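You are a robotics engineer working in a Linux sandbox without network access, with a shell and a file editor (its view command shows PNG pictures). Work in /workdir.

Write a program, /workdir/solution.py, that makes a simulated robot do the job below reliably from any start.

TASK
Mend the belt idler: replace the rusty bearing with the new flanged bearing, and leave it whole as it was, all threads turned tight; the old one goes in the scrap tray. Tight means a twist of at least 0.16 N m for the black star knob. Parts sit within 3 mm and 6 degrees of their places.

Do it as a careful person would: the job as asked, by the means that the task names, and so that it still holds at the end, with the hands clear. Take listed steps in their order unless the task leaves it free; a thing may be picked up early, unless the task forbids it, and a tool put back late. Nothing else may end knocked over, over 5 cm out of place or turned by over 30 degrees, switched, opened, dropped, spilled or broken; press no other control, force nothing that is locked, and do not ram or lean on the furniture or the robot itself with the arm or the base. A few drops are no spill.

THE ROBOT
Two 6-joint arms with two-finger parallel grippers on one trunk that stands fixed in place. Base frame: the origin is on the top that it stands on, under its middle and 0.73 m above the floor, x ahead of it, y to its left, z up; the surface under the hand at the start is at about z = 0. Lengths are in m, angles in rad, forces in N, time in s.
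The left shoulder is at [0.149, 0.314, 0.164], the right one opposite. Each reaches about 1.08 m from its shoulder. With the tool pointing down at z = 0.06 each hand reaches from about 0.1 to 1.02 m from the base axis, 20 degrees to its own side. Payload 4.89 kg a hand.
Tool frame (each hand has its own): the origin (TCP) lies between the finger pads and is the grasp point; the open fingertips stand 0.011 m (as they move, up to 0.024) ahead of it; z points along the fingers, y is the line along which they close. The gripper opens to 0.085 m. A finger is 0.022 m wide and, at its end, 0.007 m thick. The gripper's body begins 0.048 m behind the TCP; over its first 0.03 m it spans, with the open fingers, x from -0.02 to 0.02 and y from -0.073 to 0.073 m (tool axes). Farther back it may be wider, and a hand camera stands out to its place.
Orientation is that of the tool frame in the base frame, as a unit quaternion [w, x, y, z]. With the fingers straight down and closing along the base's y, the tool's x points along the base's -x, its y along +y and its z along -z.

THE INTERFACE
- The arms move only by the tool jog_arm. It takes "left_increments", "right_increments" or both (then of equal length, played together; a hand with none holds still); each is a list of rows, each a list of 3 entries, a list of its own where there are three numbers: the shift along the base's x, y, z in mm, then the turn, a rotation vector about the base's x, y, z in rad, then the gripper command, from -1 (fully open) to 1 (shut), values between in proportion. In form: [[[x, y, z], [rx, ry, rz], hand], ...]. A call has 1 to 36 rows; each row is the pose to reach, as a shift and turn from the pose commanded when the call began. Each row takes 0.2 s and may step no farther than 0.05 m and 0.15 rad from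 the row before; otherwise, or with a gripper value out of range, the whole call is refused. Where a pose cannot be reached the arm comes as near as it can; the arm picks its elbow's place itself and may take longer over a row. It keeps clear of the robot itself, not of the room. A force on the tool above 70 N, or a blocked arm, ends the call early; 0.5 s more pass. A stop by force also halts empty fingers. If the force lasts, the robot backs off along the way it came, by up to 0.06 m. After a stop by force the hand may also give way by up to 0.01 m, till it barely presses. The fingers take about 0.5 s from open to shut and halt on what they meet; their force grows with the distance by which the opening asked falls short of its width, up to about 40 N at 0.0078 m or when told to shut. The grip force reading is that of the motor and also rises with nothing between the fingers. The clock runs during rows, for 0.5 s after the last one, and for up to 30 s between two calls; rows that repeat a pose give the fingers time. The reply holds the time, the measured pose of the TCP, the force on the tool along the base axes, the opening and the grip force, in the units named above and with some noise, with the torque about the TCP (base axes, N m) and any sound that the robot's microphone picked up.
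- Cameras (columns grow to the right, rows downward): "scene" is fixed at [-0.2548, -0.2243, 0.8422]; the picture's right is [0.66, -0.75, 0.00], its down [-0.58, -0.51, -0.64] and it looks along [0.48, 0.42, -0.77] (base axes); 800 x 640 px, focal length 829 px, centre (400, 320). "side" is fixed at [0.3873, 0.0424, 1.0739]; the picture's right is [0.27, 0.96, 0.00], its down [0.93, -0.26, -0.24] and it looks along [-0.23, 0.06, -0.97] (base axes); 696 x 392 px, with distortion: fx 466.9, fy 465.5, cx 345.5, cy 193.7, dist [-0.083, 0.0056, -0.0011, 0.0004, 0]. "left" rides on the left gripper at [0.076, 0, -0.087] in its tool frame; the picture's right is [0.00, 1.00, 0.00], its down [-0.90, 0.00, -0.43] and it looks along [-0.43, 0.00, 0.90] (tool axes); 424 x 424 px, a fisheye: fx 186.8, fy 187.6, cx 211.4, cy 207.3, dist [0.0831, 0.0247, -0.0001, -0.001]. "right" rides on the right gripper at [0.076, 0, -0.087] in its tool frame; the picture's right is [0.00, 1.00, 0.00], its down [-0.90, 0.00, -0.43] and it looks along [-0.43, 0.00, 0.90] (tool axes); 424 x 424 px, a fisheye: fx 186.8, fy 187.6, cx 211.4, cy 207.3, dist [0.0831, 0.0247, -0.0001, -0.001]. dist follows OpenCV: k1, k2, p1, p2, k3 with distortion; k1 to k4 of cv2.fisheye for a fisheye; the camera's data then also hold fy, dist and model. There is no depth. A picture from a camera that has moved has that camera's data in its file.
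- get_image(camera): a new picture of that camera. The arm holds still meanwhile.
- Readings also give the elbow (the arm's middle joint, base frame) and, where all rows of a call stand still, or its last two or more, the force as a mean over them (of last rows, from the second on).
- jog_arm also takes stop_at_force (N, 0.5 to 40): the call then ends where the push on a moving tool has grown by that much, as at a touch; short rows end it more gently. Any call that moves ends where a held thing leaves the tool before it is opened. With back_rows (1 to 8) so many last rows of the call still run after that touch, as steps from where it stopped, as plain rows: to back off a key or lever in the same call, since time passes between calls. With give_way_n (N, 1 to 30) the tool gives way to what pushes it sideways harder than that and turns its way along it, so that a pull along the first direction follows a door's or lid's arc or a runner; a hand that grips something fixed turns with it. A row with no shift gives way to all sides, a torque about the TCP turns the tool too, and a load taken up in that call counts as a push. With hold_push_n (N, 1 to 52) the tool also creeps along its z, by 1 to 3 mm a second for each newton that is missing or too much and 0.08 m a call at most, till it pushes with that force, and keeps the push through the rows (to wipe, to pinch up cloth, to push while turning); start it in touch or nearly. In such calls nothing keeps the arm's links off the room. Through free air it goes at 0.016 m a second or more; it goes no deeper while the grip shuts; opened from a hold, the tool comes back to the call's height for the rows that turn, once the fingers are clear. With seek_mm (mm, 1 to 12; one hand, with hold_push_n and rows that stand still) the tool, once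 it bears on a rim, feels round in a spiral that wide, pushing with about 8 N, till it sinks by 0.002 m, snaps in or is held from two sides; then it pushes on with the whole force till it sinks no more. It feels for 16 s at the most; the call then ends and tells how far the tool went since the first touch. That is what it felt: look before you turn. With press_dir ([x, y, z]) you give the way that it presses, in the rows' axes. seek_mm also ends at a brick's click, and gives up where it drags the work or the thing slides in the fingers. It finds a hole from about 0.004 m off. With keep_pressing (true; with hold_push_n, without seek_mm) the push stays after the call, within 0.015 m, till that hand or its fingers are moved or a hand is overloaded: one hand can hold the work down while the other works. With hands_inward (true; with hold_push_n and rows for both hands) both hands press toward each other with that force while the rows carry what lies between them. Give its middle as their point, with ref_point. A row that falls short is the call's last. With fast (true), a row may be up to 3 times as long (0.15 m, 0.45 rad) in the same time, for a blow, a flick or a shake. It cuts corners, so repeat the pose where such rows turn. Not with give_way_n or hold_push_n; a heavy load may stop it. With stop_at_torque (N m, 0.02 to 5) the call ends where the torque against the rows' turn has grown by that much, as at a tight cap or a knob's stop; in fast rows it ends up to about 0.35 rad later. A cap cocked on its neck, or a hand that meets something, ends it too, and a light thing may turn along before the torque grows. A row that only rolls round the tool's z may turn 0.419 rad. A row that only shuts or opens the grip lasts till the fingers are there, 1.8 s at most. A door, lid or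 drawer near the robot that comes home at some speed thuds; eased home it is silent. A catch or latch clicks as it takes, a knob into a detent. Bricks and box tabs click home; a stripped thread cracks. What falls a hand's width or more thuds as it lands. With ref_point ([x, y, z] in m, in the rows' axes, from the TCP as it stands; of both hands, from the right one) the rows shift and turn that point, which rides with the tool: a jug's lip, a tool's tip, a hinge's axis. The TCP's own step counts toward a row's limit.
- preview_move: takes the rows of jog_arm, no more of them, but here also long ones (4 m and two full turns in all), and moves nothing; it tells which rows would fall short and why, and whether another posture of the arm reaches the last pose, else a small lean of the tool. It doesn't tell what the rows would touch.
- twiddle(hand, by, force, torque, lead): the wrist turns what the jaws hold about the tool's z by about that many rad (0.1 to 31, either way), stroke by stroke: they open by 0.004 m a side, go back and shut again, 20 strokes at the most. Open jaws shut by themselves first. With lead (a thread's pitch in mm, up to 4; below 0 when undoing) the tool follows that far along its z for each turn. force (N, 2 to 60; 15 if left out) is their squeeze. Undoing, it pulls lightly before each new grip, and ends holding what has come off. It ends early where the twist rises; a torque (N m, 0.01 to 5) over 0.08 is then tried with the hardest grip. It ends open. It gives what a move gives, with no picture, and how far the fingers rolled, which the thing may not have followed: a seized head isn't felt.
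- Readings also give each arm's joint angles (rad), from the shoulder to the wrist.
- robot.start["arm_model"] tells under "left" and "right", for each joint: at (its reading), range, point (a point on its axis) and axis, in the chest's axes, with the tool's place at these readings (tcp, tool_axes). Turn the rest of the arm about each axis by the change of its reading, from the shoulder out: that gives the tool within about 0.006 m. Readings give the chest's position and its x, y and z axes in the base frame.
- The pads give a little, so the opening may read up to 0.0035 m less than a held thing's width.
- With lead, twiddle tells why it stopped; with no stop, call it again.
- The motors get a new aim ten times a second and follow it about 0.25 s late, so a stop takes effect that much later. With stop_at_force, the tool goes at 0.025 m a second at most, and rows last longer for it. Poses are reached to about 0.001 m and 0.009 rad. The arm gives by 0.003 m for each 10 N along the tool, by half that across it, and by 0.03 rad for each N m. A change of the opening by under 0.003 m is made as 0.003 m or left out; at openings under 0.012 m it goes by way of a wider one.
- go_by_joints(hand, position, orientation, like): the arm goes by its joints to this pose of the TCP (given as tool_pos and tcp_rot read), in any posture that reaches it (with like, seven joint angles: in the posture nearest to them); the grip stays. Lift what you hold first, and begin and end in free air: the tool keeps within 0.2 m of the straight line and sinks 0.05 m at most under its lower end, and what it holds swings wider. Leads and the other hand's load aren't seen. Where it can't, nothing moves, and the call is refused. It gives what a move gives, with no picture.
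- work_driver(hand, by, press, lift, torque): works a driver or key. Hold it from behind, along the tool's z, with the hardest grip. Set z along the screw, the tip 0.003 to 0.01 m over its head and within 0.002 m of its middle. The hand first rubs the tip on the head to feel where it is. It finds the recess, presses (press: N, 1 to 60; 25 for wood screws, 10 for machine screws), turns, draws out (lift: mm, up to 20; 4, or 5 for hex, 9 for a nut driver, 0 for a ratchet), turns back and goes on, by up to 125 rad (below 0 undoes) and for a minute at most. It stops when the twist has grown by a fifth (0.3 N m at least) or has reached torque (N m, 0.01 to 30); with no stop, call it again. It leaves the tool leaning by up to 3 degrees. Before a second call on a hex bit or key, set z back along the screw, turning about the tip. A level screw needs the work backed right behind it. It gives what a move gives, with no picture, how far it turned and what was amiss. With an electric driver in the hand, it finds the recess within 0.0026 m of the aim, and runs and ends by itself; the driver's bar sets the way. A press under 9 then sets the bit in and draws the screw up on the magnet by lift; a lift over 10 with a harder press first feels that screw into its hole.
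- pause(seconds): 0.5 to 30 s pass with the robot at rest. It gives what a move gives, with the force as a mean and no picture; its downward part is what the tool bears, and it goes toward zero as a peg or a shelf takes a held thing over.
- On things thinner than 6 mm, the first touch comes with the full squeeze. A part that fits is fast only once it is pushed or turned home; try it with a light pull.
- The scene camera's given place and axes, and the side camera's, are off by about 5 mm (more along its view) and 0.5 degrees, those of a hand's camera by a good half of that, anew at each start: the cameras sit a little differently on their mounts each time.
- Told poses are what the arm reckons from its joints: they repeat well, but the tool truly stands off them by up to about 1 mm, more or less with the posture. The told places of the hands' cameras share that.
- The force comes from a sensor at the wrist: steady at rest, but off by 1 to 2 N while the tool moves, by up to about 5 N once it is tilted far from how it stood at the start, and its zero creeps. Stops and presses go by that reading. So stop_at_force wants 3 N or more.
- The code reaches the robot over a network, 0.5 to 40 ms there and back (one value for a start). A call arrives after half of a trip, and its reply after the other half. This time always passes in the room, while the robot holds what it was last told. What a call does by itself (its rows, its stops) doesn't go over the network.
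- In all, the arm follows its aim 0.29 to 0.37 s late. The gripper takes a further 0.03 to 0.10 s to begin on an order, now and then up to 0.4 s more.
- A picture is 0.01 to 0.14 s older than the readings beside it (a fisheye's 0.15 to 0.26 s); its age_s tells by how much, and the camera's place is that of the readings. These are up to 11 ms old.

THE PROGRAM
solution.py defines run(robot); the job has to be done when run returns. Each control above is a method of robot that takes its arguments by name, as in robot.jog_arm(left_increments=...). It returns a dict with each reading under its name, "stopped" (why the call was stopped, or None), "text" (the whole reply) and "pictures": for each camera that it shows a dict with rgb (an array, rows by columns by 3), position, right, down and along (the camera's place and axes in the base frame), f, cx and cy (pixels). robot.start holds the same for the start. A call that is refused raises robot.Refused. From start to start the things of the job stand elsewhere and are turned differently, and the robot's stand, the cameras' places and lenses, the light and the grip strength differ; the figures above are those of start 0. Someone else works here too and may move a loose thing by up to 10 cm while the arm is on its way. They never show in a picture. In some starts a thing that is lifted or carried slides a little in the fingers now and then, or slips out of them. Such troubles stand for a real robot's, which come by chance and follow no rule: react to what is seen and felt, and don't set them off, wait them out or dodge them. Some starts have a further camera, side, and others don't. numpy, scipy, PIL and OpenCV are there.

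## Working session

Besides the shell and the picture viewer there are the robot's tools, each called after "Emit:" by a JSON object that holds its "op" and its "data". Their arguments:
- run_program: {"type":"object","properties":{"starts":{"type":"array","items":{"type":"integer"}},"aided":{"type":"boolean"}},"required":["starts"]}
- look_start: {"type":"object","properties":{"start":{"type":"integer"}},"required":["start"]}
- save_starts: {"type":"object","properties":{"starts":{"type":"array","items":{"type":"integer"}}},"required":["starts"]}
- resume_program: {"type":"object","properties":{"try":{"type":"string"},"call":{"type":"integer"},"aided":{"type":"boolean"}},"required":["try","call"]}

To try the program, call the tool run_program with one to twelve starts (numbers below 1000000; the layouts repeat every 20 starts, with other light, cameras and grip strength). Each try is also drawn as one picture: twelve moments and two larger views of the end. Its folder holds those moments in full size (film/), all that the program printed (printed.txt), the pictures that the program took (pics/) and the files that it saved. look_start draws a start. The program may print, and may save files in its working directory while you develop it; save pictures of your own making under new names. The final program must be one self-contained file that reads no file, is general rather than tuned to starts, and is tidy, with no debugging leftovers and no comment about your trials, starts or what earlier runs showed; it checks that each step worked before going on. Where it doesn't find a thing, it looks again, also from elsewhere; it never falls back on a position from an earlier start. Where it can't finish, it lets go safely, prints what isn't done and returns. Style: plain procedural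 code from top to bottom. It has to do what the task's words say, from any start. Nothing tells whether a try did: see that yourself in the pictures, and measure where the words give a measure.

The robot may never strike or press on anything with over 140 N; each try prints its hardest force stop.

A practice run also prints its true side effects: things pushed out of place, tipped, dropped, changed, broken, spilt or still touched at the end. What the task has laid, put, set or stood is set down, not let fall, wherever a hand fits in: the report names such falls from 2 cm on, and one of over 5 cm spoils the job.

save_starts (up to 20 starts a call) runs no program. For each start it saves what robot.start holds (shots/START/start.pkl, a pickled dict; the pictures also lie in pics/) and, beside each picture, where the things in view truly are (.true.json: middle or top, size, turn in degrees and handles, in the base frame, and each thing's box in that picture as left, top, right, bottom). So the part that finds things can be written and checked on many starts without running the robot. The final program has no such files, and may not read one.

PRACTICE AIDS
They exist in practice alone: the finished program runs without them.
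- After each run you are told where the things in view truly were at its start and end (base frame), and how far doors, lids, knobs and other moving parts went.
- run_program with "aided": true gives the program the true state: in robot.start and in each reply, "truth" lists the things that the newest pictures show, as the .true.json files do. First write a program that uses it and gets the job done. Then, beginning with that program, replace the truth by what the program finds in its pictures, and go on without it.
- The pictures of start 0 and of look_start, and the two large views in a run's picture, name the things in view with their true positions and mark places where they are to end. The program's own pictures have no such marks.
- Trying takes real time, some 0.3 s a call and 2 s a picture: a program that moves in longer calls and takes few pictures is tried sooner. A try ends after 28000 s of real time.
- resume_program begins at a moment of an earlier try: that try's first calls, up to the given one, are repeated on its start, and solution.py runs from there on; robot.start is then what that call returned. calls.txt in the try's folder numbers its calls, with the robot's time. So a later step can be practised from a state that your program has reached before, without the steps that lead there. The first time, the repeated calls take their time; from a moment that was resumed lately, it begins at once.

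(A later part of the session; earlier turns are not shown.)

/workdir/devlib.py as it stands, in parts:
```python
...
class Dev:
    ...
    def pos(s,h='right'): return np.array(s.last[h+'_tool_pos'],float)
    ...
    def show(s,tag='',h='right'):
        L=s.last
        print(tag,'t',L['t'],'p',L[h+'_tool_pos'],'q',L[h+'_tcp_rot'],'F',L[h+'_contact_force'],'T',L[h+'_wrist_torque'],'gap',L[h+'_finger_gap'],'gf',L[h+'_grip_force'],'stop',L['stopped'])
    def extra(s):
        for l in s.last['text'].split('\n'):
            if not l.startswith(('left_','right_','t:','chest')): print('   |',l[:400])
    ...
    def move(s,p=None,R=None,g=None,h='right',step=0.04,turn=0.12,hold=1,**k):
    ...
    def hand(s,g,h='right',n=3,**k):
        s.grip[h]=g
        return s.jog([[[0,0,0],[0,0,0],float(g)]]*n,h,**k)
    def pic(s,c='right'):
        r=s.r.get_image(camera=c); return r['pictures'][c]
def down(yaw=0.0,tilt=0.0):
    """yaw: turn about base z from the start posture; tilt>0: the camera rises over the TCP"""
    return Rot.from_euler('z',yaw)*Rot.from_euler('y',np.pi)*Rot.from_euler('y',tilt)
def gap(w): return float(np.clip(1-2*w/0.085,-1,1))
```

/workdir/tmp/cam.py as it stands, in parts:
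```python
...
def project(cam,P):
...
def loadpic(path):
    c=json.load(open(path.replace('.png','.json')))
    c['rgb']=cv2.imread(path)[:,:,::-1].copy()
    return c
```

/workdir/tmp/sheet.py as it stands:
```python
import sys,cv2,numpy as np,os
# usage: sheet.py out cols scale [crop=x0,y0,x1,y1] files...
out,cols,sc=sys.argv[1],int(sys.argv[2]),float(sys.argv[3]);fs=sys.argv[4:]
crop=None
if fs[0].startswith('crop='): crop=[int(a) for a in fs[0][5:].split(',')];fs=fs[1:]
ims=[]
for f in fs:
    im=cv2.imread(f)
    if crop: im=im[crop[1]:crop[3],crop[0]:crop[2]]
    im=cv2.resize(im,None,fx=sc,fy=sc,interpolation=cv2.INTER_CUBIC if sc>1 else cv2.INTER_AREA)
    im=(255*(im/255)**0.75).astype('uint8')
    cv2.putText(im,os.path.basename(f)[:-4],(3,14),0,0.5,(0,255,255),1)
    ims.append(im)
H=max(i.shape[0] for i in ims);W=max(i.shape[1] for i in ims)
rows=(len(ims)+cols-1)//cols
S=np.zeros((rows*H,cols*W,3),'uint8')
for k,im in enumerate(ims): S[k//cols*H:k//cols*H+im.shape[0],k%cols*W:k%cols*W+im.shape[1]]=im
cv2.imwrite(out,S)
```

View /workdir/tmp/a.png

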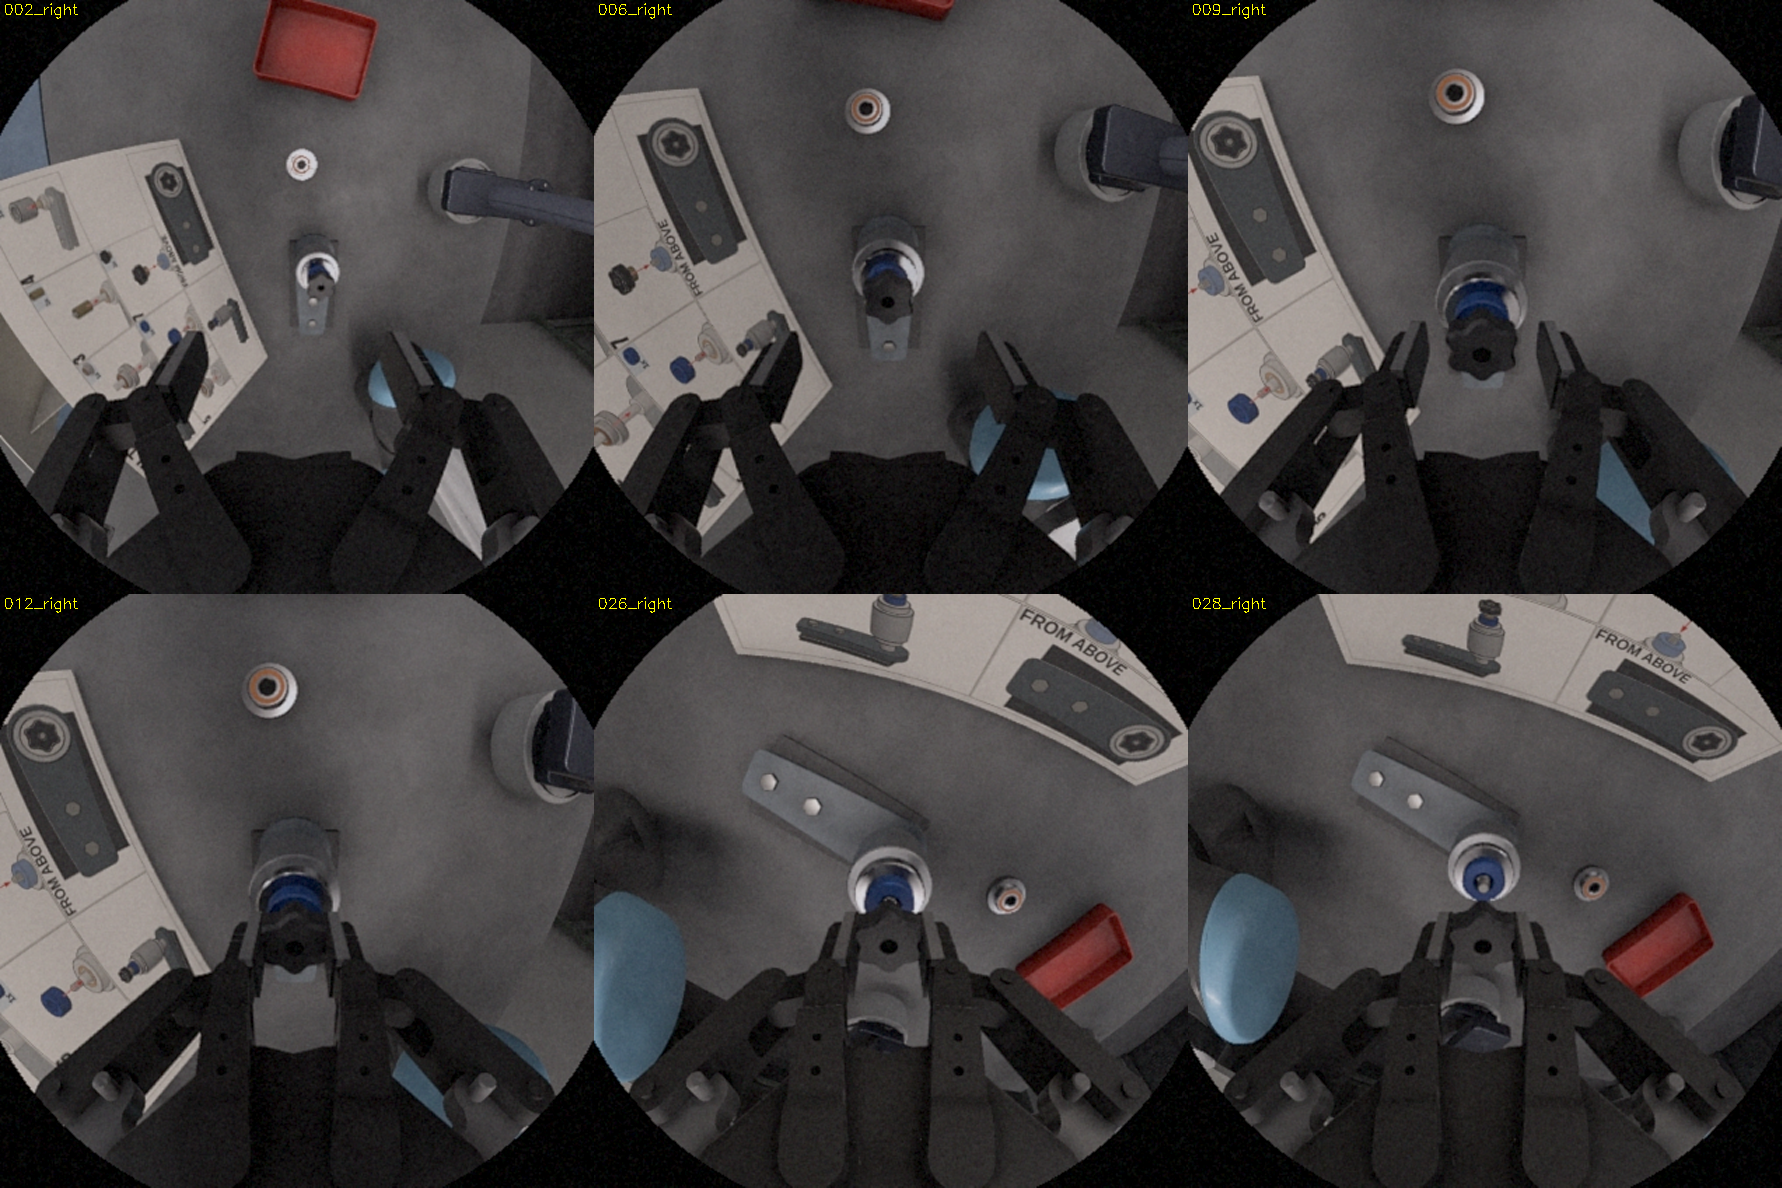

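```bash
cd /workdir; cat > solution.py <<'E'
import sys; sys.path.insert(0,'/workdir')
from devlib import *
def tr(d,*names):
    for t in d.last.get('truth',[]):
        if any(n in t['name'] for n in names): print('   T',t['name'],t.get('centre'),t['size'],t['yaw'],t.get('tilt'),t.get('foot_top_z'))
def run(robot):
    d=Dev(robot); d.grip['right']=1
    ax=np.array([0.235,0.115]); R=down(np.pi/2)
    def setdown(xy,z,w,name):
        d.move([*xy,d.pos()[2]],R); d.move([*xy,z+0.008],R); d.show('low')
        d.move([*xy,z-0.01],R,step=0.003,stop_at_force=4); d.show('touch'); d.extra()
        d.hand(gap(w+0.012)); d.move([*xy,z+0.06],R); d.pic('right'); tr(d,name)
        d.move([*xy,0.2],R)
    setdown((0.14,-0.06),0.030,0.034,'knob')
    for name,w,z,foot,xy in [('collar',0.029,0.131,0.108,(0.14,0.02)),('flanged',0.042,0.1205,0.088,(0.14,0.10)),('drum',0.056,0.094,0.048,(0.14,0.19))]:
        d.move([*ax,0.19],R,g=gap(w+0.02)); d.pic('right')
        d.move([*ax,z],R,stop_at_force=8); d.show('at '+name)
        d.hand(1); d.show('grip'); d.pic('right')
        for k in range(3):
            d.move(d.pos()+[0,0,0.004],step=0.002); d.show('pull'); tr(d,name,'rusty','spacer')
        d.move([*ax,z+0.15-foot],R,step=0.015); d.show('up'); d.pic('right'); d.pic('scene'); tr(d,name,'rusty','spacer','sleeve','drum')
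        setdown(xy,z-foot,w,name)
    d.move([*ax,0.19],R,g=gap(0.04)); d.pic('right'); d.pic('scene'); tr(d,'')
    d.move([ax[0],ax[1]+0.06,0.14],down(np.pi/2,-0.6)); d.pic('right')
    d.move([ax[0],ax[1]-0.03,0.16],down(np.pi/2,0.0)); 
    d.move([ax[0],ax[1]-0.04,0.10],down(np.pi/2,-0.7)); d.pic('right'); d.show('side')
    d.move([*ax,0.19],R)
E
sed -i '/ax\[1\]+0.06,0.14/d' solution.py
```

```text
(no output)
```

Emit:
{"op": "resume_program", "data": {"try": "003_start5", "call": 23, "aided": true}}

```text
start 5: the program ran to its end; ended at 294 s after 68 calls; force stops 0; side effects: none; picture: runs/004_start5/film.png
truly, at the start (base frame, m): flanged bearing middle [0.256, -0.023, 0.01], turned -19.0 degrees; idler drum middle [0.235, 0.115, 0.073], turned -90.0 degrees; flanged bearing middle [0.235, 0.115, 0.098], turned -90.0 degrees; thrust collar middle [0.235, 0.115, 0.114], turned -90.0 degrees; black star knob middle [0.235, 0.115, 0.132], turned -90.0 degrees; rusty bearing middle [0.235, 0.115, 0.048], turned -90.0 degrees; scrap tray top [0.237, -0.191, 0.004], turned 167.0 degrees; idler leaflet middle [0.474, 0.157, 0.133], turned -73.0 degrees
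truly, at the end (base frame, m): flanged bearing middle [0.256, -0.023, 0.01], turned -19.0 degrees; brass spacer middle [0.235, 0.115, 0.073], turned -90.0 degrees; idler drum middle [0.12, 0.289, 0.025], turned 119.0 degrees; flanged bearing middle [0.14, 0.1, 0.01], turned -90.0 degrees; thrust collar middle [0.14, 0.02, 0.006], turned -90.0 degrees; black star knob middle [0.14, -0.059, 0.012], turned -88.0 degrees; rusty bearing middle [0.235, 0.115, 0.048], turned -90.0 degrees; scrap tray top [0.237, -0.191, 0.004], turned 167.0 degrees; idler leaflet middle [0.474, 0.157, 0.133], turned -73.0 degrees; scrap tray middle [0.237, -0.191, 0.015], turned 167.0 degrees
3] [0.018, 0.018, 0.03] -90.0 0 [0.058, 0.088]
   T idler drum [0.235, 0.115, 0.081] [0.056, 0.056, 0.05] -90.0 0 [0.056, 0.106]
   T rusty bearing [0.235, 0.115, 0.048] [0.042, 0.042, 0.02] -90.0 0 [0.038, 0.058]
pull t 278.9 p [0.2349, 0.1151, 0.1059] q [0.0, 0.709, -0.705, 0.001] F [0.5, 0.1, -2.5] T [0.0, 0.07, -0.01] gap 0.0559 gf 40.9 stop None
   T brass spacer [0.235, 0.115, 0.073] [0.018, 0.018, 0.03] -90.0 0 [0.058, 0.088]
   T idler drum [0.235, 0.115, 0.084] [0.056, 0.056, 0.05] -90.0 0 [0.059, 0.109]
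   T rusty bearing [0.235, 0.115, 0.048] [0.042, 0.042, 0.02] -90.0 0 [0.038, 0.058]
up t 281.1 p [0.2348, 0.1147, 0.1962] q [0.001, -0.706, 0.708, -0.001] F [0.6, 0.4, -3.3] T [-0.06, 0.09, -0.02] gap 0.0559 gf 40.6 stop None
   T brass spacer [0.235, 0.115, 0.073] [0.018, 0.018, 0.03] -90.0 0 [0.058, 0.088]
   T idler drum [0.234, 0.114, 0.175] [0.056, 0.056, 0.05] -90.0 0 [0.15, 0.2]
   T rusty bearing [0.235, 0.115, 0.048] [0.042, 0.042, 0.02] -90.0 0 [0.038, 0.058]
low t 283.5 p [0.149, 0.1836, 0.1943] q [0.001, -0.706, 0.708, 0.002] F [0.7, 0.0, -2.3] T [0.0, 0.09, 0.0] gap 0.0559 gf 40.5 stop None
touch t 284.3 p [0.149, 0.1836, 0.1944] q [0.001, -0.706, 0.708, 0.002] F [0.7, 0.1, -2.4] T [-0.02, 0.09, -0.01] gap 0.0559 gf 40.0 stop None
   | right hand out of reach, approached as far as the arm can: row 1 (row 1: the arm would meet the other arm; short by 0.004 m and 0.0 rad)
   | right joints allow a turn about the tool's z of: [0.0, -1.222]
   T idler drum [0.12, 0.289, 0.025] [0.056, 0.056, 0.05] 119.0 180 [0.0, 0.05]
   T flanged bearing [0.256, -0.023, 0.01] [0.042, 0.042, 0.02] -19.0 0 [0.0, 0.02]
   T brass spacer [0.235, 0.115, 0.073] [0.018, 0.018, 0.03] -90.0 0 [0.058, 0.088]
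   T idler drum [0.12, 0.289, 0.025] [0.056, 0.056, 0.05] 119.0 180 [0.0, 0.05]
   T flanged bearing [0.14, 0.1, 0.01] [0.042, 0.042, 0.02] -90.0 180 [0.0, 0.02]
   T thrust collar [0.14, 0.02, 0.006] [0.029, 0.029, 0.012] -90.0 0 [0.0, 0.012]
   T black star knob [0.14, -0.059, 0.012] [0.034, 0.03, 0.023] -88.0 0 [0.0, 0.023]
   T rusty bearing [0.235, 0.115, 0.048] [0.042, 0.042, 0.02] -90.0 0 [0.038, 0.058]
   T scrap tray None [0.134, 0.104] 167.0 None None
   T idler leaflet [0.474, 0.157, 0.133] [0.42, 0.193, 0.265] -73.0 0 [0.0, 0.265]
   T scrap tray [0.237, -0.191, 0.015] [0.15, 0.12, 0.03] 167.0 0 [0.0, 0.03]
side t 291.9 p [0.2353, 0.0754, 0.0998] q [0.243, -0.663, 0.665, 0.242] F [0.4, -0.8, 1.2] T [-0.02, 0.03, 0.05] gap 0.0403 gf 0.1 stop None
```

```bash
cd /workdir; grep -v "joints allow" runs/004_start5/printed.txt | grep -v "rusty\|0.256, -0.023" | cut -c1-170 | head -48; ls runs/004_start5/pics/*.png | xargs -n1 basename | tr '\n' ' '; python3 tmp/sheet.py tmp/a.png 5 1.7 crop=100,100,324,324 $(ls runs/004_start5/pics/*_right.png | tail -15)
```

```text
low t 219.7 p [0.139, -0.0603, 0.0383] q [0.001, 0.708, -0.707, -0.002] F [0.0, -0.1, -0.6] T [0.02, 0.0, -0.01] gap 0.03 gf 40.6 stop None
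touch t 221.2 p [0.1402, -0.0594, 0.0302] q [0.001, 0.708, -0.707, -0.001] F [0.3, 0.7, -0.6] T [-0.08, 0.03, 0.0] gap 0.03 gf 40.0 stop stopped in row 5 (right hand): th
   | stopped in row 5 (right hand): the force on the tool changed by as much as was asked; the commanded pose now lies on the row's line, as far along as the tool got
   T black star knob [0.14, -0.059, 0.012] [0.034, 0.03, 0.023] -88.0 0 [0.0, 0.023]
at collar t 230.4 p [0.2351, 0.1153, 0.1309] q [-0.002, 0.708, -0.706, 0.001] F [0.6, 0.4, -0.4] T [-0.06, 0.08, 0.01] gap 0.0486 gf 0.0 stop None
grip t 232.0 p [0.2352, 0.115, 0.1325] q [-0.004, 0.708, -0.706, 0.0] F [0.7, 1.7, 3.1] T [-0.11, 0.06, -0.02] gap 0.0289 gf 40.8 stop None
pull t 233.4 p [0.235, 0.1148, 0.1346] q [-0.004, 0.708, -0.707, 0.001] F [0.1, 0.8, -1.5] T [-0.09, -0.02, -0.02] gap 0.0289 gf 40.3 stop None
   T thrust collar [0.235, 0.115, 0.117] [0.029, 0.029, 0.012] -90.0 1 [0.11, 0.123]
pull t 234.8 p [0.2351, 0.115, 0.1392] q [-0.004, 0.708, -0.707, 0.001] F [0.6, 0.6, -1.0] T [-0.08, 0.08, -0.02] gap 0.0289 gf 40.5 stop None
   T thrust collar [0.235, 0.115, 0.121] [0.029, 0.029, 0.012] -90.0 1 [0.115, 0.127]
pull t 236.2 p [0.2351, 0.1151, 0.1429] q [-0.004, 0.708, -0.707, 0.001] F [1.0, 0.4, -0.9] T [-0.06, 0.12, -0.01] gap 0.0289 gf 40.8 stop None
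   T thrust collar [0.235, 0.115, 0.125] [0.029, 0.029, 0.012] -90.0 1 [0.119, 0.131]
up t 237.6 p [0.2348, 0.1147, 0.1731] q [0.001, 0.708, -0.706, -0.003] F [0.4, 0.8, -1.0] T [-0.1, 0.05, -0.01] gap 0.0289 gf 40.8 stop None
   T idler drum [0.235, 0.115, 0.073] [0.056, 0.056, 0.05] -90.0 0 [0.048, 0.098]
   T thrust collar [0.234, 0.115, 0.155] [0.029, 0.029, 0.012] -90.0 0 [0.149, 0.161]
low t 240.8 p [0.1396, 0.0195, 0.0315] q [0.0, -0.707, 0.708, -0.001] F [0.2, 0.8, -1.4] T [-0.12, 0.02, 0.02] gap 0.0289 gf 40.8 stop None
touch t 242.3 p [0.1401, 0.0202, 0.0242] q [0.001, 0.708, -0.706, 0.001] F [0.6, 0.5, 0.4] T [-0.03, 0.04, -0.02] gap 0.0289 gf 40.8 stop stopped in row 5 (right hand): t
   | stopped in row 5 (right hand): the force on the tool changed by as much as was asked; the commanded pose now lies on the row's line, as far along as the tool got
   T thrust collar [0.14, 0.02, 0.006] [0.029, 0.029, 0.012] -90.0 0 [0.0, 0.012]
at flanged t 251.5 p [0.2349, 0.1148, 0.1209] q [0.002, 0.708, -0.707, 0.002] F [0.6, 0.4, -0.5] T [-0.05, 0.08, 0.0] gap 0.0619 gf 0.1 stop None
grip t 252.9 p [0.2351, 0.1148, 0.121] q [0.002, 0.708, -0.707, 0.001] F [0.6, -0.1, -0.3] T [0.01, 0.07, 0.0] gap 0.0426 gf 40.4 stop None
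pull t 254.3 p [0.2353, 0.1149, 0.1243] q [0.002, 0.708, -0.707, 0.001] F [0.6, 0.6, -1.6] T [-0.08, 0.07, -0.02] gap 0.0426 gf 40.6 stop None
   T flanged bearing [0.235, 0.115, 0.102] [0.042, 0.042, 0.02] -90.0 180 [0.092, 0.112]
pull t 255.7 p [0.2353, 0.1147, 0.1284] q [0.002, 0.708, -0.707, 0.001] F [0.6, 1.1, -1.7] T [-0.13, 0.04, -0.02] gap 0.0426 gf 41.2 stop None
   T flanged bearing [0.235, 0.115, 0.106] [0.042, 0.042, 0.02] -90.0 180 [0.096, 0.116]
pull t 257.1 p [0.2353, 0.1148, 0.1319] q [0.002, 0.708, -0.707, 0.001] F [0.5, 0.5, -1.8] T [-0.05, 0.02, -0.01] gap 0.0426 gf 40.7 stop None
   T flanged bearing [0.235, 0.115, 0.109] [0.042, 0.042, 0.02] -90.0 180 [0.099, 0.12]
up t 258.7 p [0.2351, 0.1148, 0.1831] q [-0.001, -0.705, 0.709, -0.001] F [0.6, 0.5, -2.2] T [-0.08, 0.08, -0.01] gap 0.0426 gf 40.9 stop None
   T idler drum [0.235, 0.115, 0.073] [0.056, 0.056, 0.05] -90.0 0 [0.048, 0.098]
   T flanged bearing [0.235, 0.115, 0.16] [0.042, 0.042, 0.02] -90.0 180 [0.15, 0.171]
low t 261.7 p [0.1395, 0.1, 0.0412] q [0.001, 0.708, -0.706, 0.003] F [1.2, -0.3, -1.8] T [0.04, 0.16, -0.01] gap 0.0426 gf 40.8 stop None
touch t 263.2 p [0.1406, 0.1003, 0.0328] q [-0.001, -0.705, 0.709, 0.001] F [-0.1, 0.7, -0.2] T [-0.06, 0.0, -0.01] gap 0.0426 gf 40.6 stop stopped in row 5 (right hand):
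   | stopped in row 5 (right hand): the force on the tool changed by as much as was asked; the commanded pose now lies on the row's line, as far along as the tool got
   T flanged bearing [0.14, 0.1, 0.01] [0.042, 0.042, 0.02] -90.0 180 [0.0, 0.02]
at drum t 273.3 p [0.2352, 0.1152, 0.0944] q [0.001, 0.709, -0.705, 0.001] F [0.5, 0.5, -0.4] T [-0.07, 0.07, -0.01] gap 0.076 gf 0.0 stop None
grip t 274.7 p [0.2353, 0.1151, 0.0946] q [0.001, 0.709, -0.705, 0.001] F [-0.2, -0.3, 2.7] T [-0.05, -0.01, 0.0] gap 0.0559 gf 40.5 stop None
pull t 276.1 p [0.2349, 0.115, 0.0972] q [0.0, 0.709, -0.705, 0.001] F [0.7, -0.4, -2.5] T [0.06, 0.08, -0.02] gap 0.0559 gf 40.4 stop None
   T brass spacer [0.235, 0.115, 0.073] [0.018, 0.018, 0.03] -90.0 0 [0.058, 0.088]
   T idler drum [0.235, 0.115, 0.076] [0.056, 0.056, 0.05] -90.0 0 [0.05, 0.101]
pull t 277.5 p [0.2351, 0.1153, 0.1022] q [-0.001, 0.709, -0.705, 0.001] F [0.9, 0.6, -3.0] T [-0.08, 0.12, -0.01] gap 0.0559 gf 40.6 stop None
   T brass spacer [0.235, 0.115, 0.073] [0.018, 0.018, 0.03] -90.0 0 [0.058, 0.088]
   T idler drum [0.235, 0.115, 0.081] [0.056, 0.056, 0.05] -90.0 0 [0.056, 0.106]
pull t 278.9 p [0.2349, 0.1151, 0.1059] q [0.0, 0.709, -0.705, 0.001] F [0.5, 0.1, -2.5] T [0.0, 0.07, -0.01] gap 0.0559 gf 40.9 stop None
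   T brass spacer [0.235, 0.115, 0.073] [0.018, 0.018, 0.03] -90.0 0 [0.058, 0.088]
   T idler drum [0.235, 0.115, 0.084] [0.056, 0.056, 0.05] -90.0 0 [0.059, 0.109]
up t 281.1 p [0.2348, 0.1147, 0.1962] q [0.001, -0.706, 0.708, -0.001] F [0.6, 0.4, -3.3] T [-0.06, 0.09, -0.02] gap 0.0559 gf 40.6 stop None
   T brass spacer [0.235, 0.115, 0.073] [0.018, 0.018, 0.03] -90.0 0 [0.058, 0.088]
   T idler drum [0.234, 0.114, 0.175] [0.056, 0.056, 0.05] -90.0 0 [0.15, 0.2]
031_scene.png 037_right.png 041_right.png 044_right.png 050_right.png 051_scene.png 057_right.png 060_right.png 064_right.png 069_right.png 070_scene.png 076_right.png 079_right.png 083_right.png 088_right.png 089_scene.png 095_right.png 098_right.png 099_scene.png 102_right.png 
```

View /workdir/tmp/a.png

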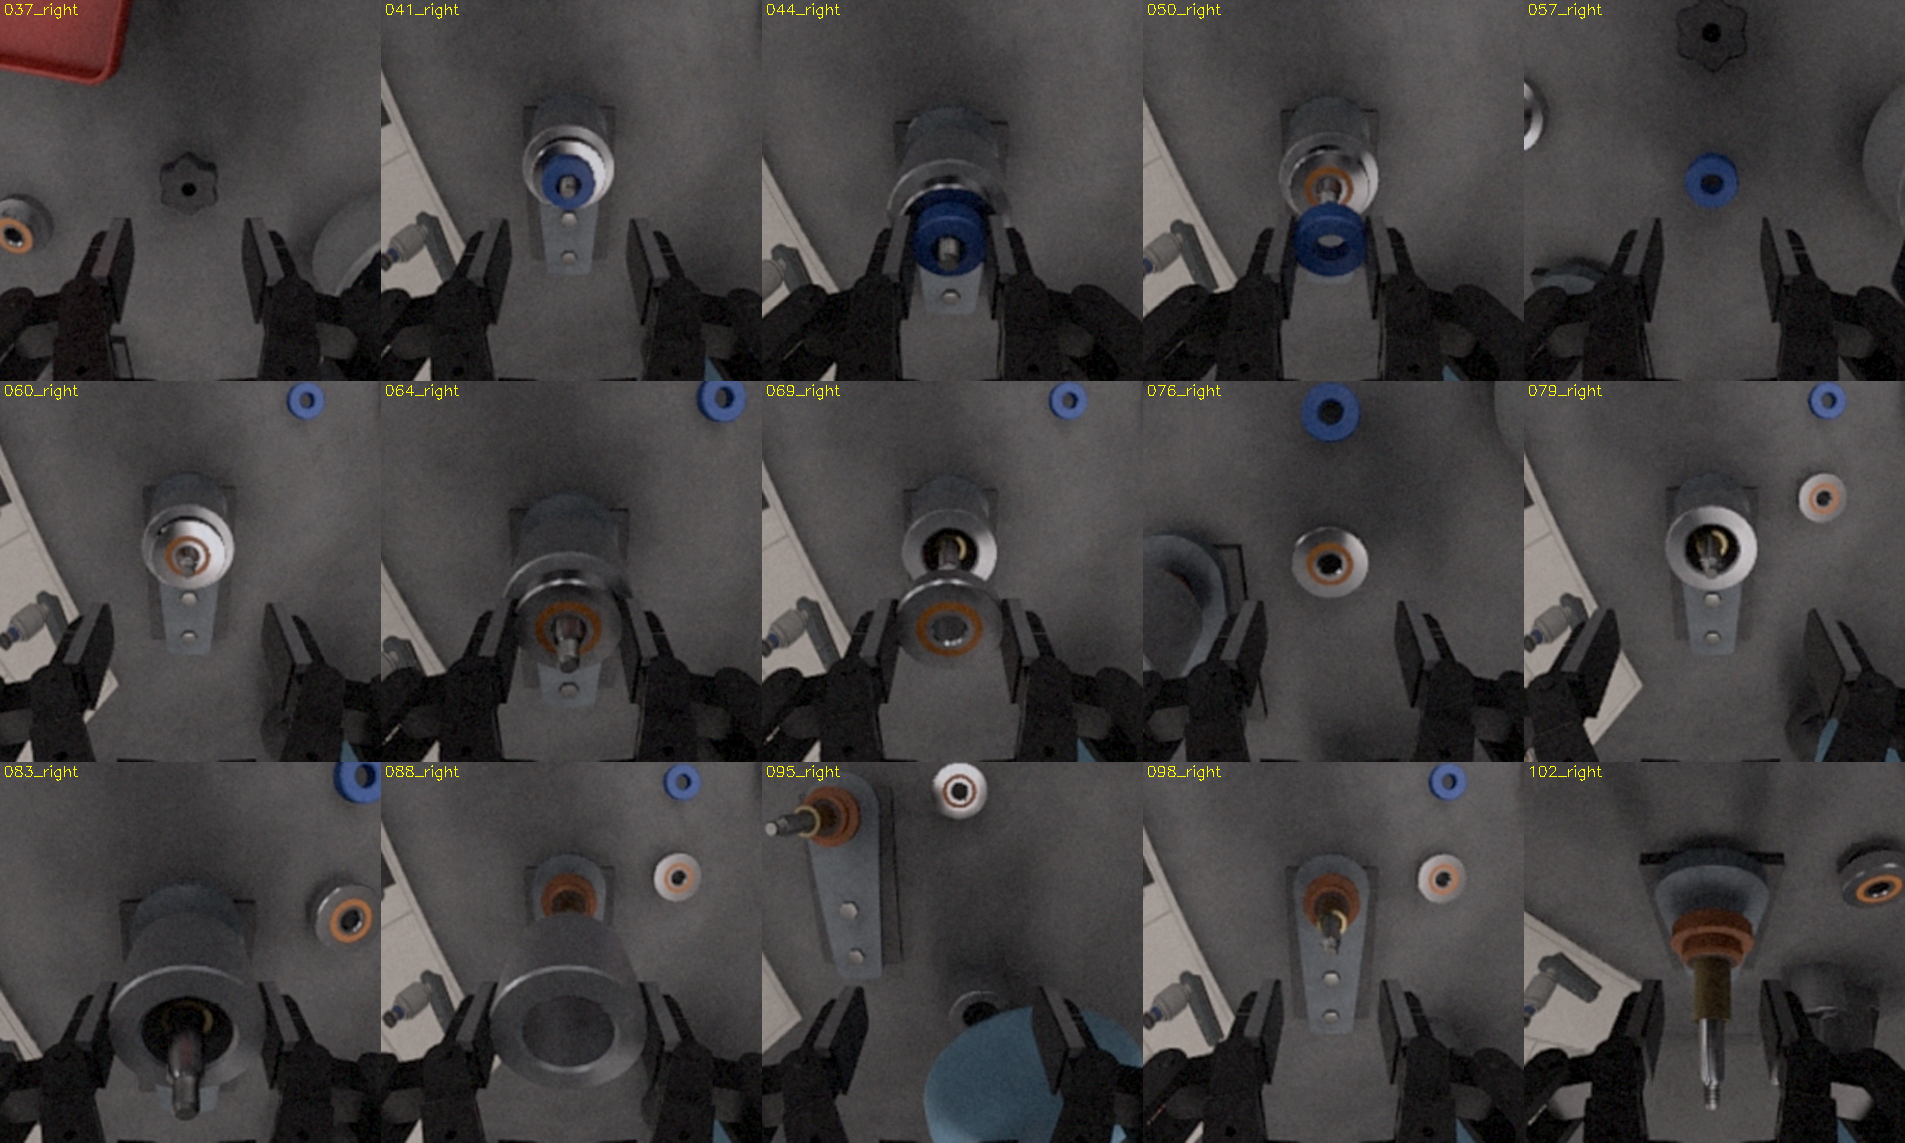

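```bash
cd /workdir; cat > tmp/m1.py <<'E'
import sys;sys.path.insert(0,'tmp')
from cam import *
def ruler(c,p0,zs,half,sc,center):
    u=project(c,center)[0].astype(int)
    im=cv2.getRectSubPix(c['rgb'],(2*half+1,2*half+1),(float(u[0]),float(u[1])))[:,:,::-1]
    im=cv2.resize((255*(im/255)**0.6).astype('uint8'),None,fx=sc,fy=sc,interpolation=cv2.INTER_CUBIC)
    for z in zs:
        q=(project(c,[*p0,z])[0]-u+half+0.5)*sc
        cv2.circle(im,tuple(q.astype(int)),2,(0,255,255),-1); cv2.putText(im,str(int(round(z*1000))),(int(q[0])+45,int(q[1])+4),0,0.4,(0,255,255),1)
    return im
a=ruler(loadpic('runs/004_start5/pics/102_right.png'),(0.235,0.115),[.038,.048,.058,.088,.1,.11,.12,.13,.14],87,4,[.235,.115,.08])
b=ruler(loadpic('runs/004_start5/pics/099_scene.png'),(0.235,0.115),[.038,.048,.058,.088,.1,.11,.12,.13,.14],87,4,[.235,.115,.1])
c=loadpic('runs/004_start5/pics/089_scene.png')
cc=ruler(c,(0.235,0.115),[],87,4,[.235,.115,.28])
cv2.imwrite('tmp/a.png',np.hstack([a,b,cc]))
E
python3 tmp/m1.py
```

```text
(no output)
```

View /workdir/tmp/a.png

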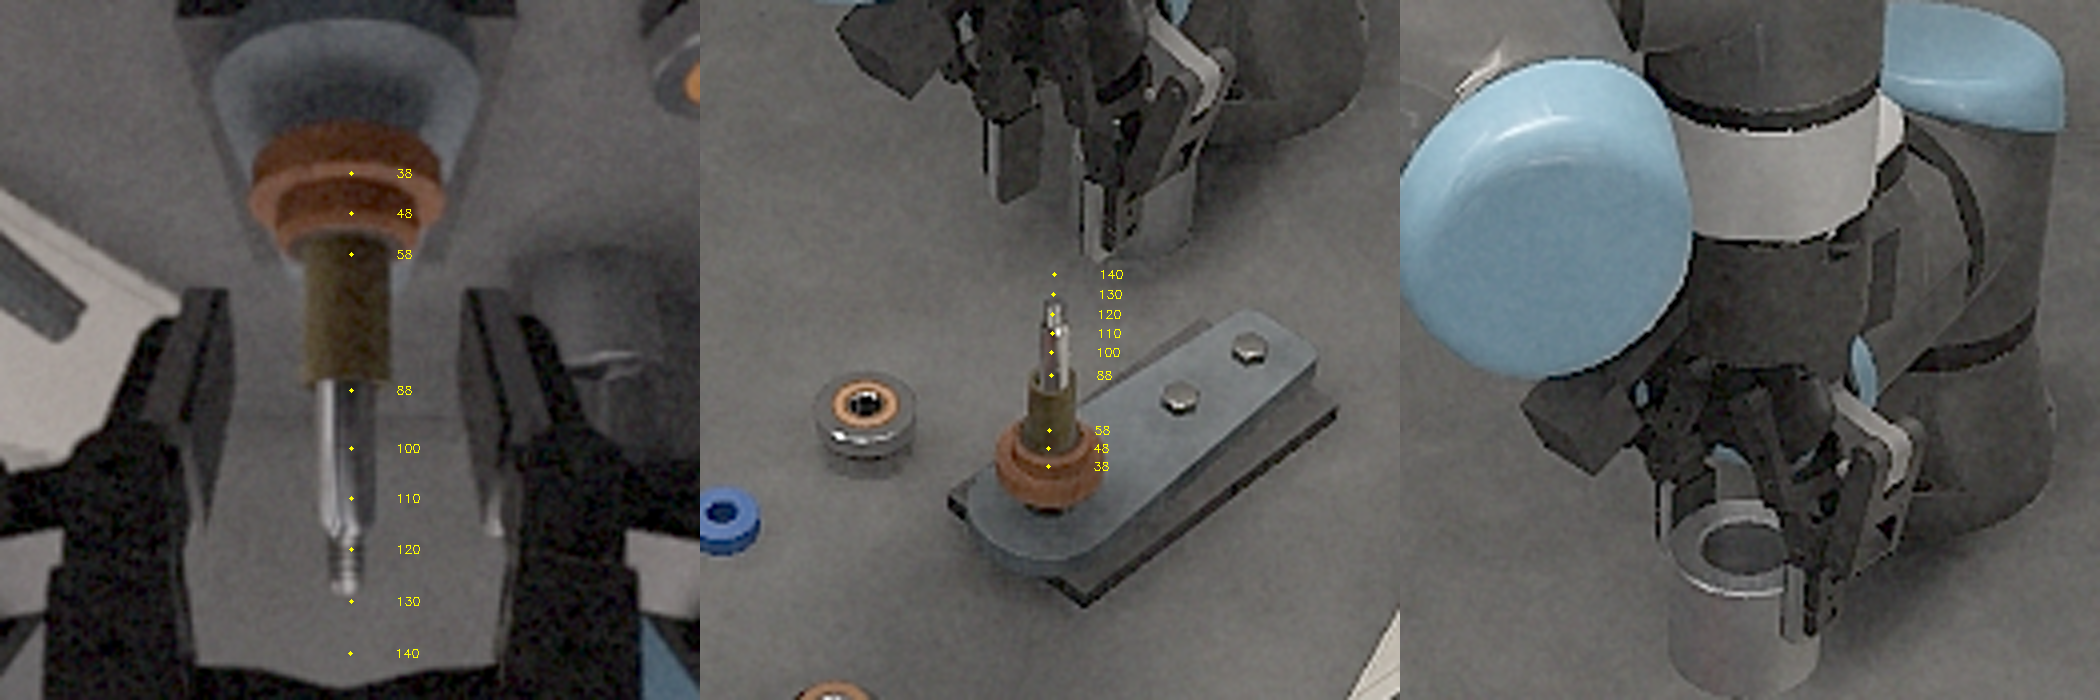

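```bash
cd /workdir; grep -n " 28[0-4]\.[0-9] s" runs/004_start5/calls.txt; cat > solution.py <<'E'
import sys; sys.path.insert(0,'/workdir')
from devlib import *
def tr(d,*names):
    for t in d.last.get('truth',[]):
        if any(n in t['name'] for n in names): print('   T',t['name'],t.get('centre'),t['yaw'],t.get('tilt'))
def run(robot):
    d=Dev(robot); d.grip['right']=1
    ax=np.array([0.235,0.115]); R=down(np.pi/2)
    def setdown(xy,z,w,name,R,lift=0.2):
        d.move([*xy,d.pos()[2]],R); d.move([*xy,z+0.008],R)
        d.move([*xy,z-0.01],R,step=0.003,stop_at_force=4); d.show('touch')
        d.hand(gap(w+0.012)); d.move([*xy,z+0.06],R); d.pic('right'); tr(d,name)
        d.move([*xy,lift],R)
    setdown((0.335,0.02),0.046,0.056,'drum',R)
    d.move([*ax,0.19],R,g=gap(0.04)); d.move([*ax,0.092],R,stop_at_force=8); d.show('at spacer')
    d.hand(1); d.show('grip'); d.pic('right')
    d.move([*ax,0.175],R,step=0.015); d.show('up'); d.pic('right'); tr(d,'spacer')
    setdown((0.21,0.03),0.034,0.018,'spacer',R)
    Rt=down(-np.pi/2,0.52); off=np.array([0,-0.004])
    d.move([*ax,0.2],down(0)); d.move([*(ax+off),0.18],Rt,g=gap(0.06)); d.show('tilted'); d.extra(); d.pic('right')
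    d.move([*(ax+off),0.061],Rt,stop_at_force=6); d.show('at rusty'); d.pic('right'); d.pic('scene'); d.pic('left')
    d.hand(1); d.show('grip'); d.pic('right')
    d.move(d.pos()+[0,0,0.01],step=0.003); d.show('pull'); tr(d,'rusty')
    d.move([*(ax+off),0.175],Rt,step=0.015); d.show('up'); d.pic('right'); tr(d,'rusty')
    d.move([0.237,-0.191,0.175],Rt); d.move([0.237,-0.191,0.05],down(-np.pi/2+0.2,0.52)); d.show('over tray'); d.extra(); d.pic('scene')
    d.move([0.237,-0.191,0.02],step=0.003,stop_at_force=4); d.show('touch'); d.pic('scene'); tr(d,'rusty','tray')
    d.hand(gap(0.055)); d.move([0.237,-0.191,0.15]); d.pic('right'); tr(d,'rusty','tray')
    nb=np.array([0.256,-0.023])
    d.move([*(nb+off),0.12],Rt,g=gap(0.06)); d.pic('right'); d.move([*(nb+off),0.04],Rt); d.pic('right')
    d.move([*(nb+off),0.0265],Rt,stop_at_force=4); d.show('at new'); d.pic('scene')
    d.hand(1); d.show('grip'); d.pic('right')
    d.move([*(nb+off),0.17],Rt); d.move([*(ax+off),0.165],Rt); d.move([*(ax+off),0.16],Rt); d.show('over axle'); d.pic('right'); tr(d,'flanged')
    d.move([*(ax+off),0.125],Rt,stop_at_force=8,step=0.005); d.show('in'); d.pic('right'); tr(d,'flanged')
    d.move([*(ax+off),0.055],Rt,stop_at_force=8,step=0.005); d.show('home'); d.pic('right'); tr(d,'flanged')
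    d.hand(gap(0.058)); d.move([*(ax+off),0.19],Rt); d.pic('right'); tr(d,'flanged')
    d.move([*ax,0.2],down(0)); d.move([*ax,0.2],R)
    for name,w,xy,zg,seat in [('spacer',0.018,(0.21,0.03),0.034,0.058),('drum',0.056,(0.335,0.02),0.046,0.048),('flanged',0.042,(0.14,0.10),0.0325,0.088),('collar',0.029,(0.14,0.02),0.026,0.108),('knob',0.034,(0.14,-0.059),0.03,0.129)]:
        d.move([*xy,0.2],R,g=gap(w+0.02)); d.move([*xy,zg+0.04],R); d.pic('right'); d.move([*xy,zg],R,stop_at_force=5); d.hand(1); d.show('grip '+name)
        d.move([*xy,zg+0.145],R); d.move([*ax,zg+0.14],R); d.move([*ax,zg+0.135],R); d.pic('right'); tr(d,name)
        d.move([*ax,zg+seat-0.008],R,stop_at_force=8,step=0.005); d.show('home'); tr(d,name); d.pic('right')
        if name=='knob': break
        d.hand(gap(w+0.015)); d.move([*ax,0.2],R); d.pic('right'); tr(d,name)
E
```

```text
75:75 281.1 s jog_arm
76:76 281.1 s get_image
77:77 281.1 s get_image
78:78 282.7 s jog_arm
79:79 283.5 s jog_arm
80:80 284.3 s jog_arm
```

Emit:
{"op": "resume_program", "data": {"try": "004_start5", "call": 75, "aided": true}}

```text
start 5: the program ran to its end; ended at 442 s after 128 calls; force stops 0; side effects: idler knob is still touched; picture: runs/005_start5/film.png
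truly, at the start (base frame, m): flanged bearing middle [0.256, -0.023, 0.01], turned -19.0 degrees; idler drum middle [0.235, 0.115, 0.073], turned -90.0 degrees; flanged bearing middle [0.235, 0.115, 0.098], turned -90.0 degrees; thrust collar middle [0.235, 0.115, 0.114], turned -90.0 degrees; black star knob middle [0.235, 0.115, 0.132], turned -90.0 degrees; rusty bearing middle [0.235, 0.115, 0.048], turned -90.0 degrees; scrap tray top [0.237, -0.191, 0.004], turned 167.0 degrees; idler leaflet middle [0.474, 0.157, 0.133], turned -73.0 degrees
truly, at the end (base frame, m): flanged bearing middle [0.235, 0.115, 0.048], turned -19.0 degrees; brass spacer middle [0.235, 0.115, 0.073], turned -90.0 degrees; idler drum middle [0.235, 0.115, 0.08], turned -90.0 degrees; flanged bearing middle [0.235, 0.115, 0.105], turned -90.0 degrees; thrust collar middle [0.235, 0.116, 0.121], turned -90.0 degrees; black star knob middle [0.235, 0.115, 0.14], turned -90.0 degrees; rusty bearing middle [0.237, -0.187, 0.014], turned -80.0 degrees; scrap tray top [0.237, -0.191, 0.004], turned 167.0 degrees; idler leaflet middle [0.474, 0.157, 0.133], turned -73.0 degrees; scrap tray middle [0.237, -0.191, 0.015], turned 167.0 degrees
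, 0.115, 0.073] -90.0 0
grip drum t 385.2 p [0.335, 0.02, 0.0465] q [-0.001, 0.709, -0.705, -0.003] F [0.6, 0.8, -0.2] T [-0.06, 0.03, 0.01] gap 0.0559 gf 40.9 stop None
   T idler drum [0.235, 0.115, 0.159] -90.0 0
home t 393.8 p [0.2355, 0.1159, 0.101] q [-0.002, -0.706, 0.708, -0.001] F [-0.1, 1.0, -2.5] T [0.01, 0.02, 0.0] gap 0.0559 gf 41.0 stop stopped in row 19 (right hand): the force on the tool changed by as much as was asked; the commanded pose now lies on the row's line, as far along as the tool got
   T idler drum [0.235, 0.115, 0.08] -90.0 1
   T idler drum [0.235, 0.115, 0.08] -90.0 0
grip flanged t 403.5 p [0.1398, 0.1005, 0.033] q [0.004, 0.708, -0.706, 0.0] F [0.3, 0.2, -0.4] T [0.0, 0.0, 0.01] gap 0.0426 gf 40.4 stop None
   T flanged bearing [0.235, 0.115, 0.048] -19.0 0
   T flanged bearing [0.234, 0.114, 0.145] -91.0 180
home t 410.2 p [0.2352, 0.1153, 0.1276] q [-0.003, 0.708, -0.706, -0.002] F [0.2, 0.1, -0.5] T [-0.02, 0.04, 0.01] gap 0.0426 gf 41.2 stop stopped in row 11 (right hand): the force on the tool changed by as much as was asked; the commanded pose now lies on the row's line, as far along as the tool got
   T flanged bearing [0.235, 0.115, 0.048] -19.0 0
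   T flanged bearing [0.235, 0.115, 0.105] -90.0 180
   T flanged bearing [0.235, 0.115, 0.048] -19.0 0
   T flanged bearing [0.235, 0.115, 0.105] -90.0 180
grip collar t 419.8 p [0.1403, 0.0195, 0.0264] q [-0.002, 0.708, -0.706, -0.001] F [0.3, 0.6, 0.1] T [-0.1, 0.03, 0.0] gap 0.0289 gf 40.9 stop None
   T thrust collar [0.235, 0.115, 0.141] -90.0 0
home t 426.0 p [0.2352, 0.1153, 0.1412] q [0.0, 0.708, -0.706, -0.001] F [0.4, 0.2, 0.7] T [-0.1, 0.03, 0.01] gap 0.0289 gf 40.9 stop stopped in row 7 (right hand): the force on the tool changed by as much as was asked; the commanded pose now lies on the row's line, as far along as the tool got
   T thrust collar [0.235, 0.116, 0.121] -90.0 0
   T thrust collar [0.235, 0.116, 0.121] -90.0 0
grip knob t 435.9 p [0.1402, -0.0591, 0.0296] q [-0.001, -0.705, 0.709, 0.003] F [0.2, 0.1, -0.6] T [-0.01, 0.01, 0.0] gap 0.0296 gf 40.7 stop None
   T black star knob [0.235, 0.115, 0.148] -90.0 0
home t 441.5 p [0.2354, 0.115, 0.1582] q [0.001, -0.705, 0.709, 0.0] F [1.4, 1.1, -0.4] T [-0.08, 0.07, 0.02] gap 0.0296 gf 40.4 stop stopped in row 4 (right hand): the force on the tool changed by as much as was asked; the commanded pose now lies on the row's line, as far along as the tool got
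   T black star knob [0.235, 0.115, 0.14] -90.0 0
```

```bash
cd /workdir; sed -i 's/,.stop.,L\[.stopped.\])/,"stop",(L["stopped"] or "")[:60])/' devlib.py; grep -v "joints allow" runs/005_start5/printed.txt | cut -c1-160 | head -44; python3 tmp/sheet.py tmp/a.png 6 1.4 crop=100,120,324,344 $(ls runs/005_start5/pics/*_right.png | tail -n +2 | head -24)
```

```text
touch t 285.8 p [0.3358, 0.0204, 0.0467] q [0.002, -0.706, 0.708, -0.001] F [0.2, 0.4, -2.4] T [-0.05, 0.02, 0.0] gap 0.0559 gf 40.0 stop stopped in row 5 (righ
   T idler drum [0.335, 0.02, 0.025] -90.0 0
at spacer t 296.2 p [0.2354, 0.115, 0.0923] q [0.001, 0.709, -0.705, 0.002] F [0.4, 0.0, -0.6] T [0.0, 0.04, 0.01] gap 0.0403 gf 0.0 stop None
grip t 297.6 p [0.2352, 0.1144, 0.0924] q [-0.001, 0.708, -0.706, 0.003] F [2.4, 0.9, -0.2] T [0.01, -0.09, 0.01] gap 0.0182 gf 40.7 stop None
up t 299.6 p [0.2341, 0.1154, 0.1749] q [-0.003, -0.705, 0.709, 0.002] F [0.5, 0.3, -1.0] T [-0.06, 0.06, -0.01] gap 0.0182 gf 40.8 stop None
   T brass spacer [0.234, 0.116, 0.156] -90.0 1
touch t 304.1 p [0.2109, 0.0305, 0.0342] q [0.002, -0.705, 0.709, 0.002] F [0.5, 0.8, -0.2] T [-0.08, 0.07, -0.01] gap 0.0182 gf 41.2 stop stopped in row 5 (rig
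   T brass spacer [0.21, 0.031, 0.015] -90.0 0
tilted t 315.3 p [0.2349, 0.1112, 0.1801] q [-0.185, 0.686, 0.68, 0.182] F [0.7, -0.2, 0.5] T [0.0, 0.08, 0.07] gap 0.0604 gf 0.1 stop None
at rusty t 320.9 p [0.235, 0.1106, 0.0612] q [-0.18, 0.682, 0.685, 0.181] F [-0.5, 0.1, 0.7] T [-0.05, -0.07, -0.01] gap 0.0604 gf 0.0 stop None
grip t 323.0 p [0.2352, 0.1106, 0.0614] q [-0.18, 0.682, 0.684, 0.182] F [0.2, 0.4, 1.5] T [-0.11, 0.01, 0.04] gap 0.0426 gf 40.4 stop None
pull t 324.6 p [0.2351, 0.1106, 0.071] q [-0.18, 0.682, 0.685, 0.181] F [0.4, 0.2, -1.0] T [-0.04, 0.03, 0.03] gap 0.0426 gf 40.6 stop None
   T rusty bearing [0.235, 0.115, 0.058] -90.0 0
up t 326.8 p [0.2355, 0.111, 0.1753] q [-0.18, 0.682, 0.685, 0.181] F [0.5, -0.4, -0.8] T [0.02, 0.05, 0.04] gap 0.0426 gf 40.1 stop None
   T rusty bearing [0.235, 0.115, 0.162] -90.0 0
over tray t 330.6 p [0.237, -0.1907, 0.0673] q [-0.196, 0.624, 0.739, 0.164] F [-0.1, 0.8, -0.2] T [-0.18, -0.04, 0.02] gap 0.0426 gf 40.4 stop None
   | right hand out of reach, approached as far as the arm can: row 4 (row 4: the arm would meet the robot's body; short by 0.017 m and 0.035 rad)
touch t 331.6 p [0.2369, -0.1907, 0.067] q [-0.196, 0.624, 0.739, 0.164] F [-0.1, 1.1, -0.3] T [-0.2, -0.04, 0.02] gap 0.0426 gf 41.1 stop None
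   T rusty bearing [0.236, -0.187, 0.054] -80.0 1
   T scrap tray None 167.0 None
   T scrap tray [0.237, -0.191, 0.015] 167.0 0
   T rusty bearing [0.237, -0.187, 0.014] -80.0 0
   T scrap tray None 167.0 None
   T scrap tray [0.237, -0.191, 0.015] 167.0 0
at new t 338.9 p [0.2568, -0.0267, 0.0262] q [-0.179, 0.683, 0.684, 0.183] F [0.7, 0.0, 0.7] T [-0.04, 0.08, 0.07] gap 0.06 gf 0.0 stop None
grip t 340.3 p [0.2568, -0.0267, 0.0263] q [-0.179, 0.683, 0.684, 0.182] F [0.4, -0.5, 0.8] T [0.03, 0.04, 0.04] gap 0.0437 gf 40.8 stop None
over axle t 344.5 p [0.2351, 0.111, 0.1603] q [-0.183, 0.683, 0.683, 0.185] F [0.1, -0.4, -0.6] T [0.0, 0.0, 0.03] gap 0.0437 gf 40.9 stop None
   T flanged bearing [0.235, 0.115, 0.144] -19.0 0
   T flanged bearing [0.14, 0.1, 0.01] -90.0 180
in t 346.9 p [0.2354, 0.1111, 0.1249] q [-0.182, 0.684, 0.683, 0.18] F [-0.1, -0.4, -0.2] T [-0.1, -0.04, 0.02] gap 0.0437 gf 40.1 stop None
   T flanged bearing [0.235, 0.115, 0.108] -19.0 0
   T flanged bearing [0.14, 0.1, 0.01] -90.0 180
home t 350.3 p [0.2355, 0.111, 0.0645] q [-0.182, 0.683, 0.684, 0.181] F [-0.2, -0.2, 1.9] T [-0.13, -0.03, 0.0] gap 0.0437 gf 40.2 stop stopped in row 14 (righ
   T flanged bearing [0.235, 0.115, 0.048] -19.0 0
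   T flanged bearing [0.14, 0.1, 0.01] -90.0 180
   T flanged bearing [0.235, 0.115, 0.048] -19.0 0
   T flanged bearing [0.14, 0.1, 0.01] -90.0 180
grip spacer t 367.4 p [0.2102, 0.0305, 0.0337] q [-0.001, 0.709, -0.705, 0.003] F [0.8, 0.1, 0.3] T [-0.03, 0.06, 0.01] gap 0.0182 gf 41.1 stop None
   T brass spacer [0.235, 0.116, 0.151] -91.0 1
home t 375.6 p [0.2355, 0.1145, 0.0918] q [0.001, 0.708, -0.706, 0.001] F [0.5, 0.3, 0.3] T [-0.09, 0.07, 0.0] gap 0.0182 gf 41.0 stop stopped in row 18 (right 
   T brass spacer [0.235, 0.115, 0.073] -90.0 0
   T brass spacer [0.235, 0.115, 0.073] -90.0 0
grip drum t 385.2 p [0.335, 0.02, 0.0465] q [-0.001, 0.709, -0.705, -0.003] F [0.6, 0.8, -0.2] T [-0.06, 0.03, 0.01] gap 0.0559 gf 40.9 stop None
   T idler drum [0.235, 0.115, 0.159] -90.0 0
```

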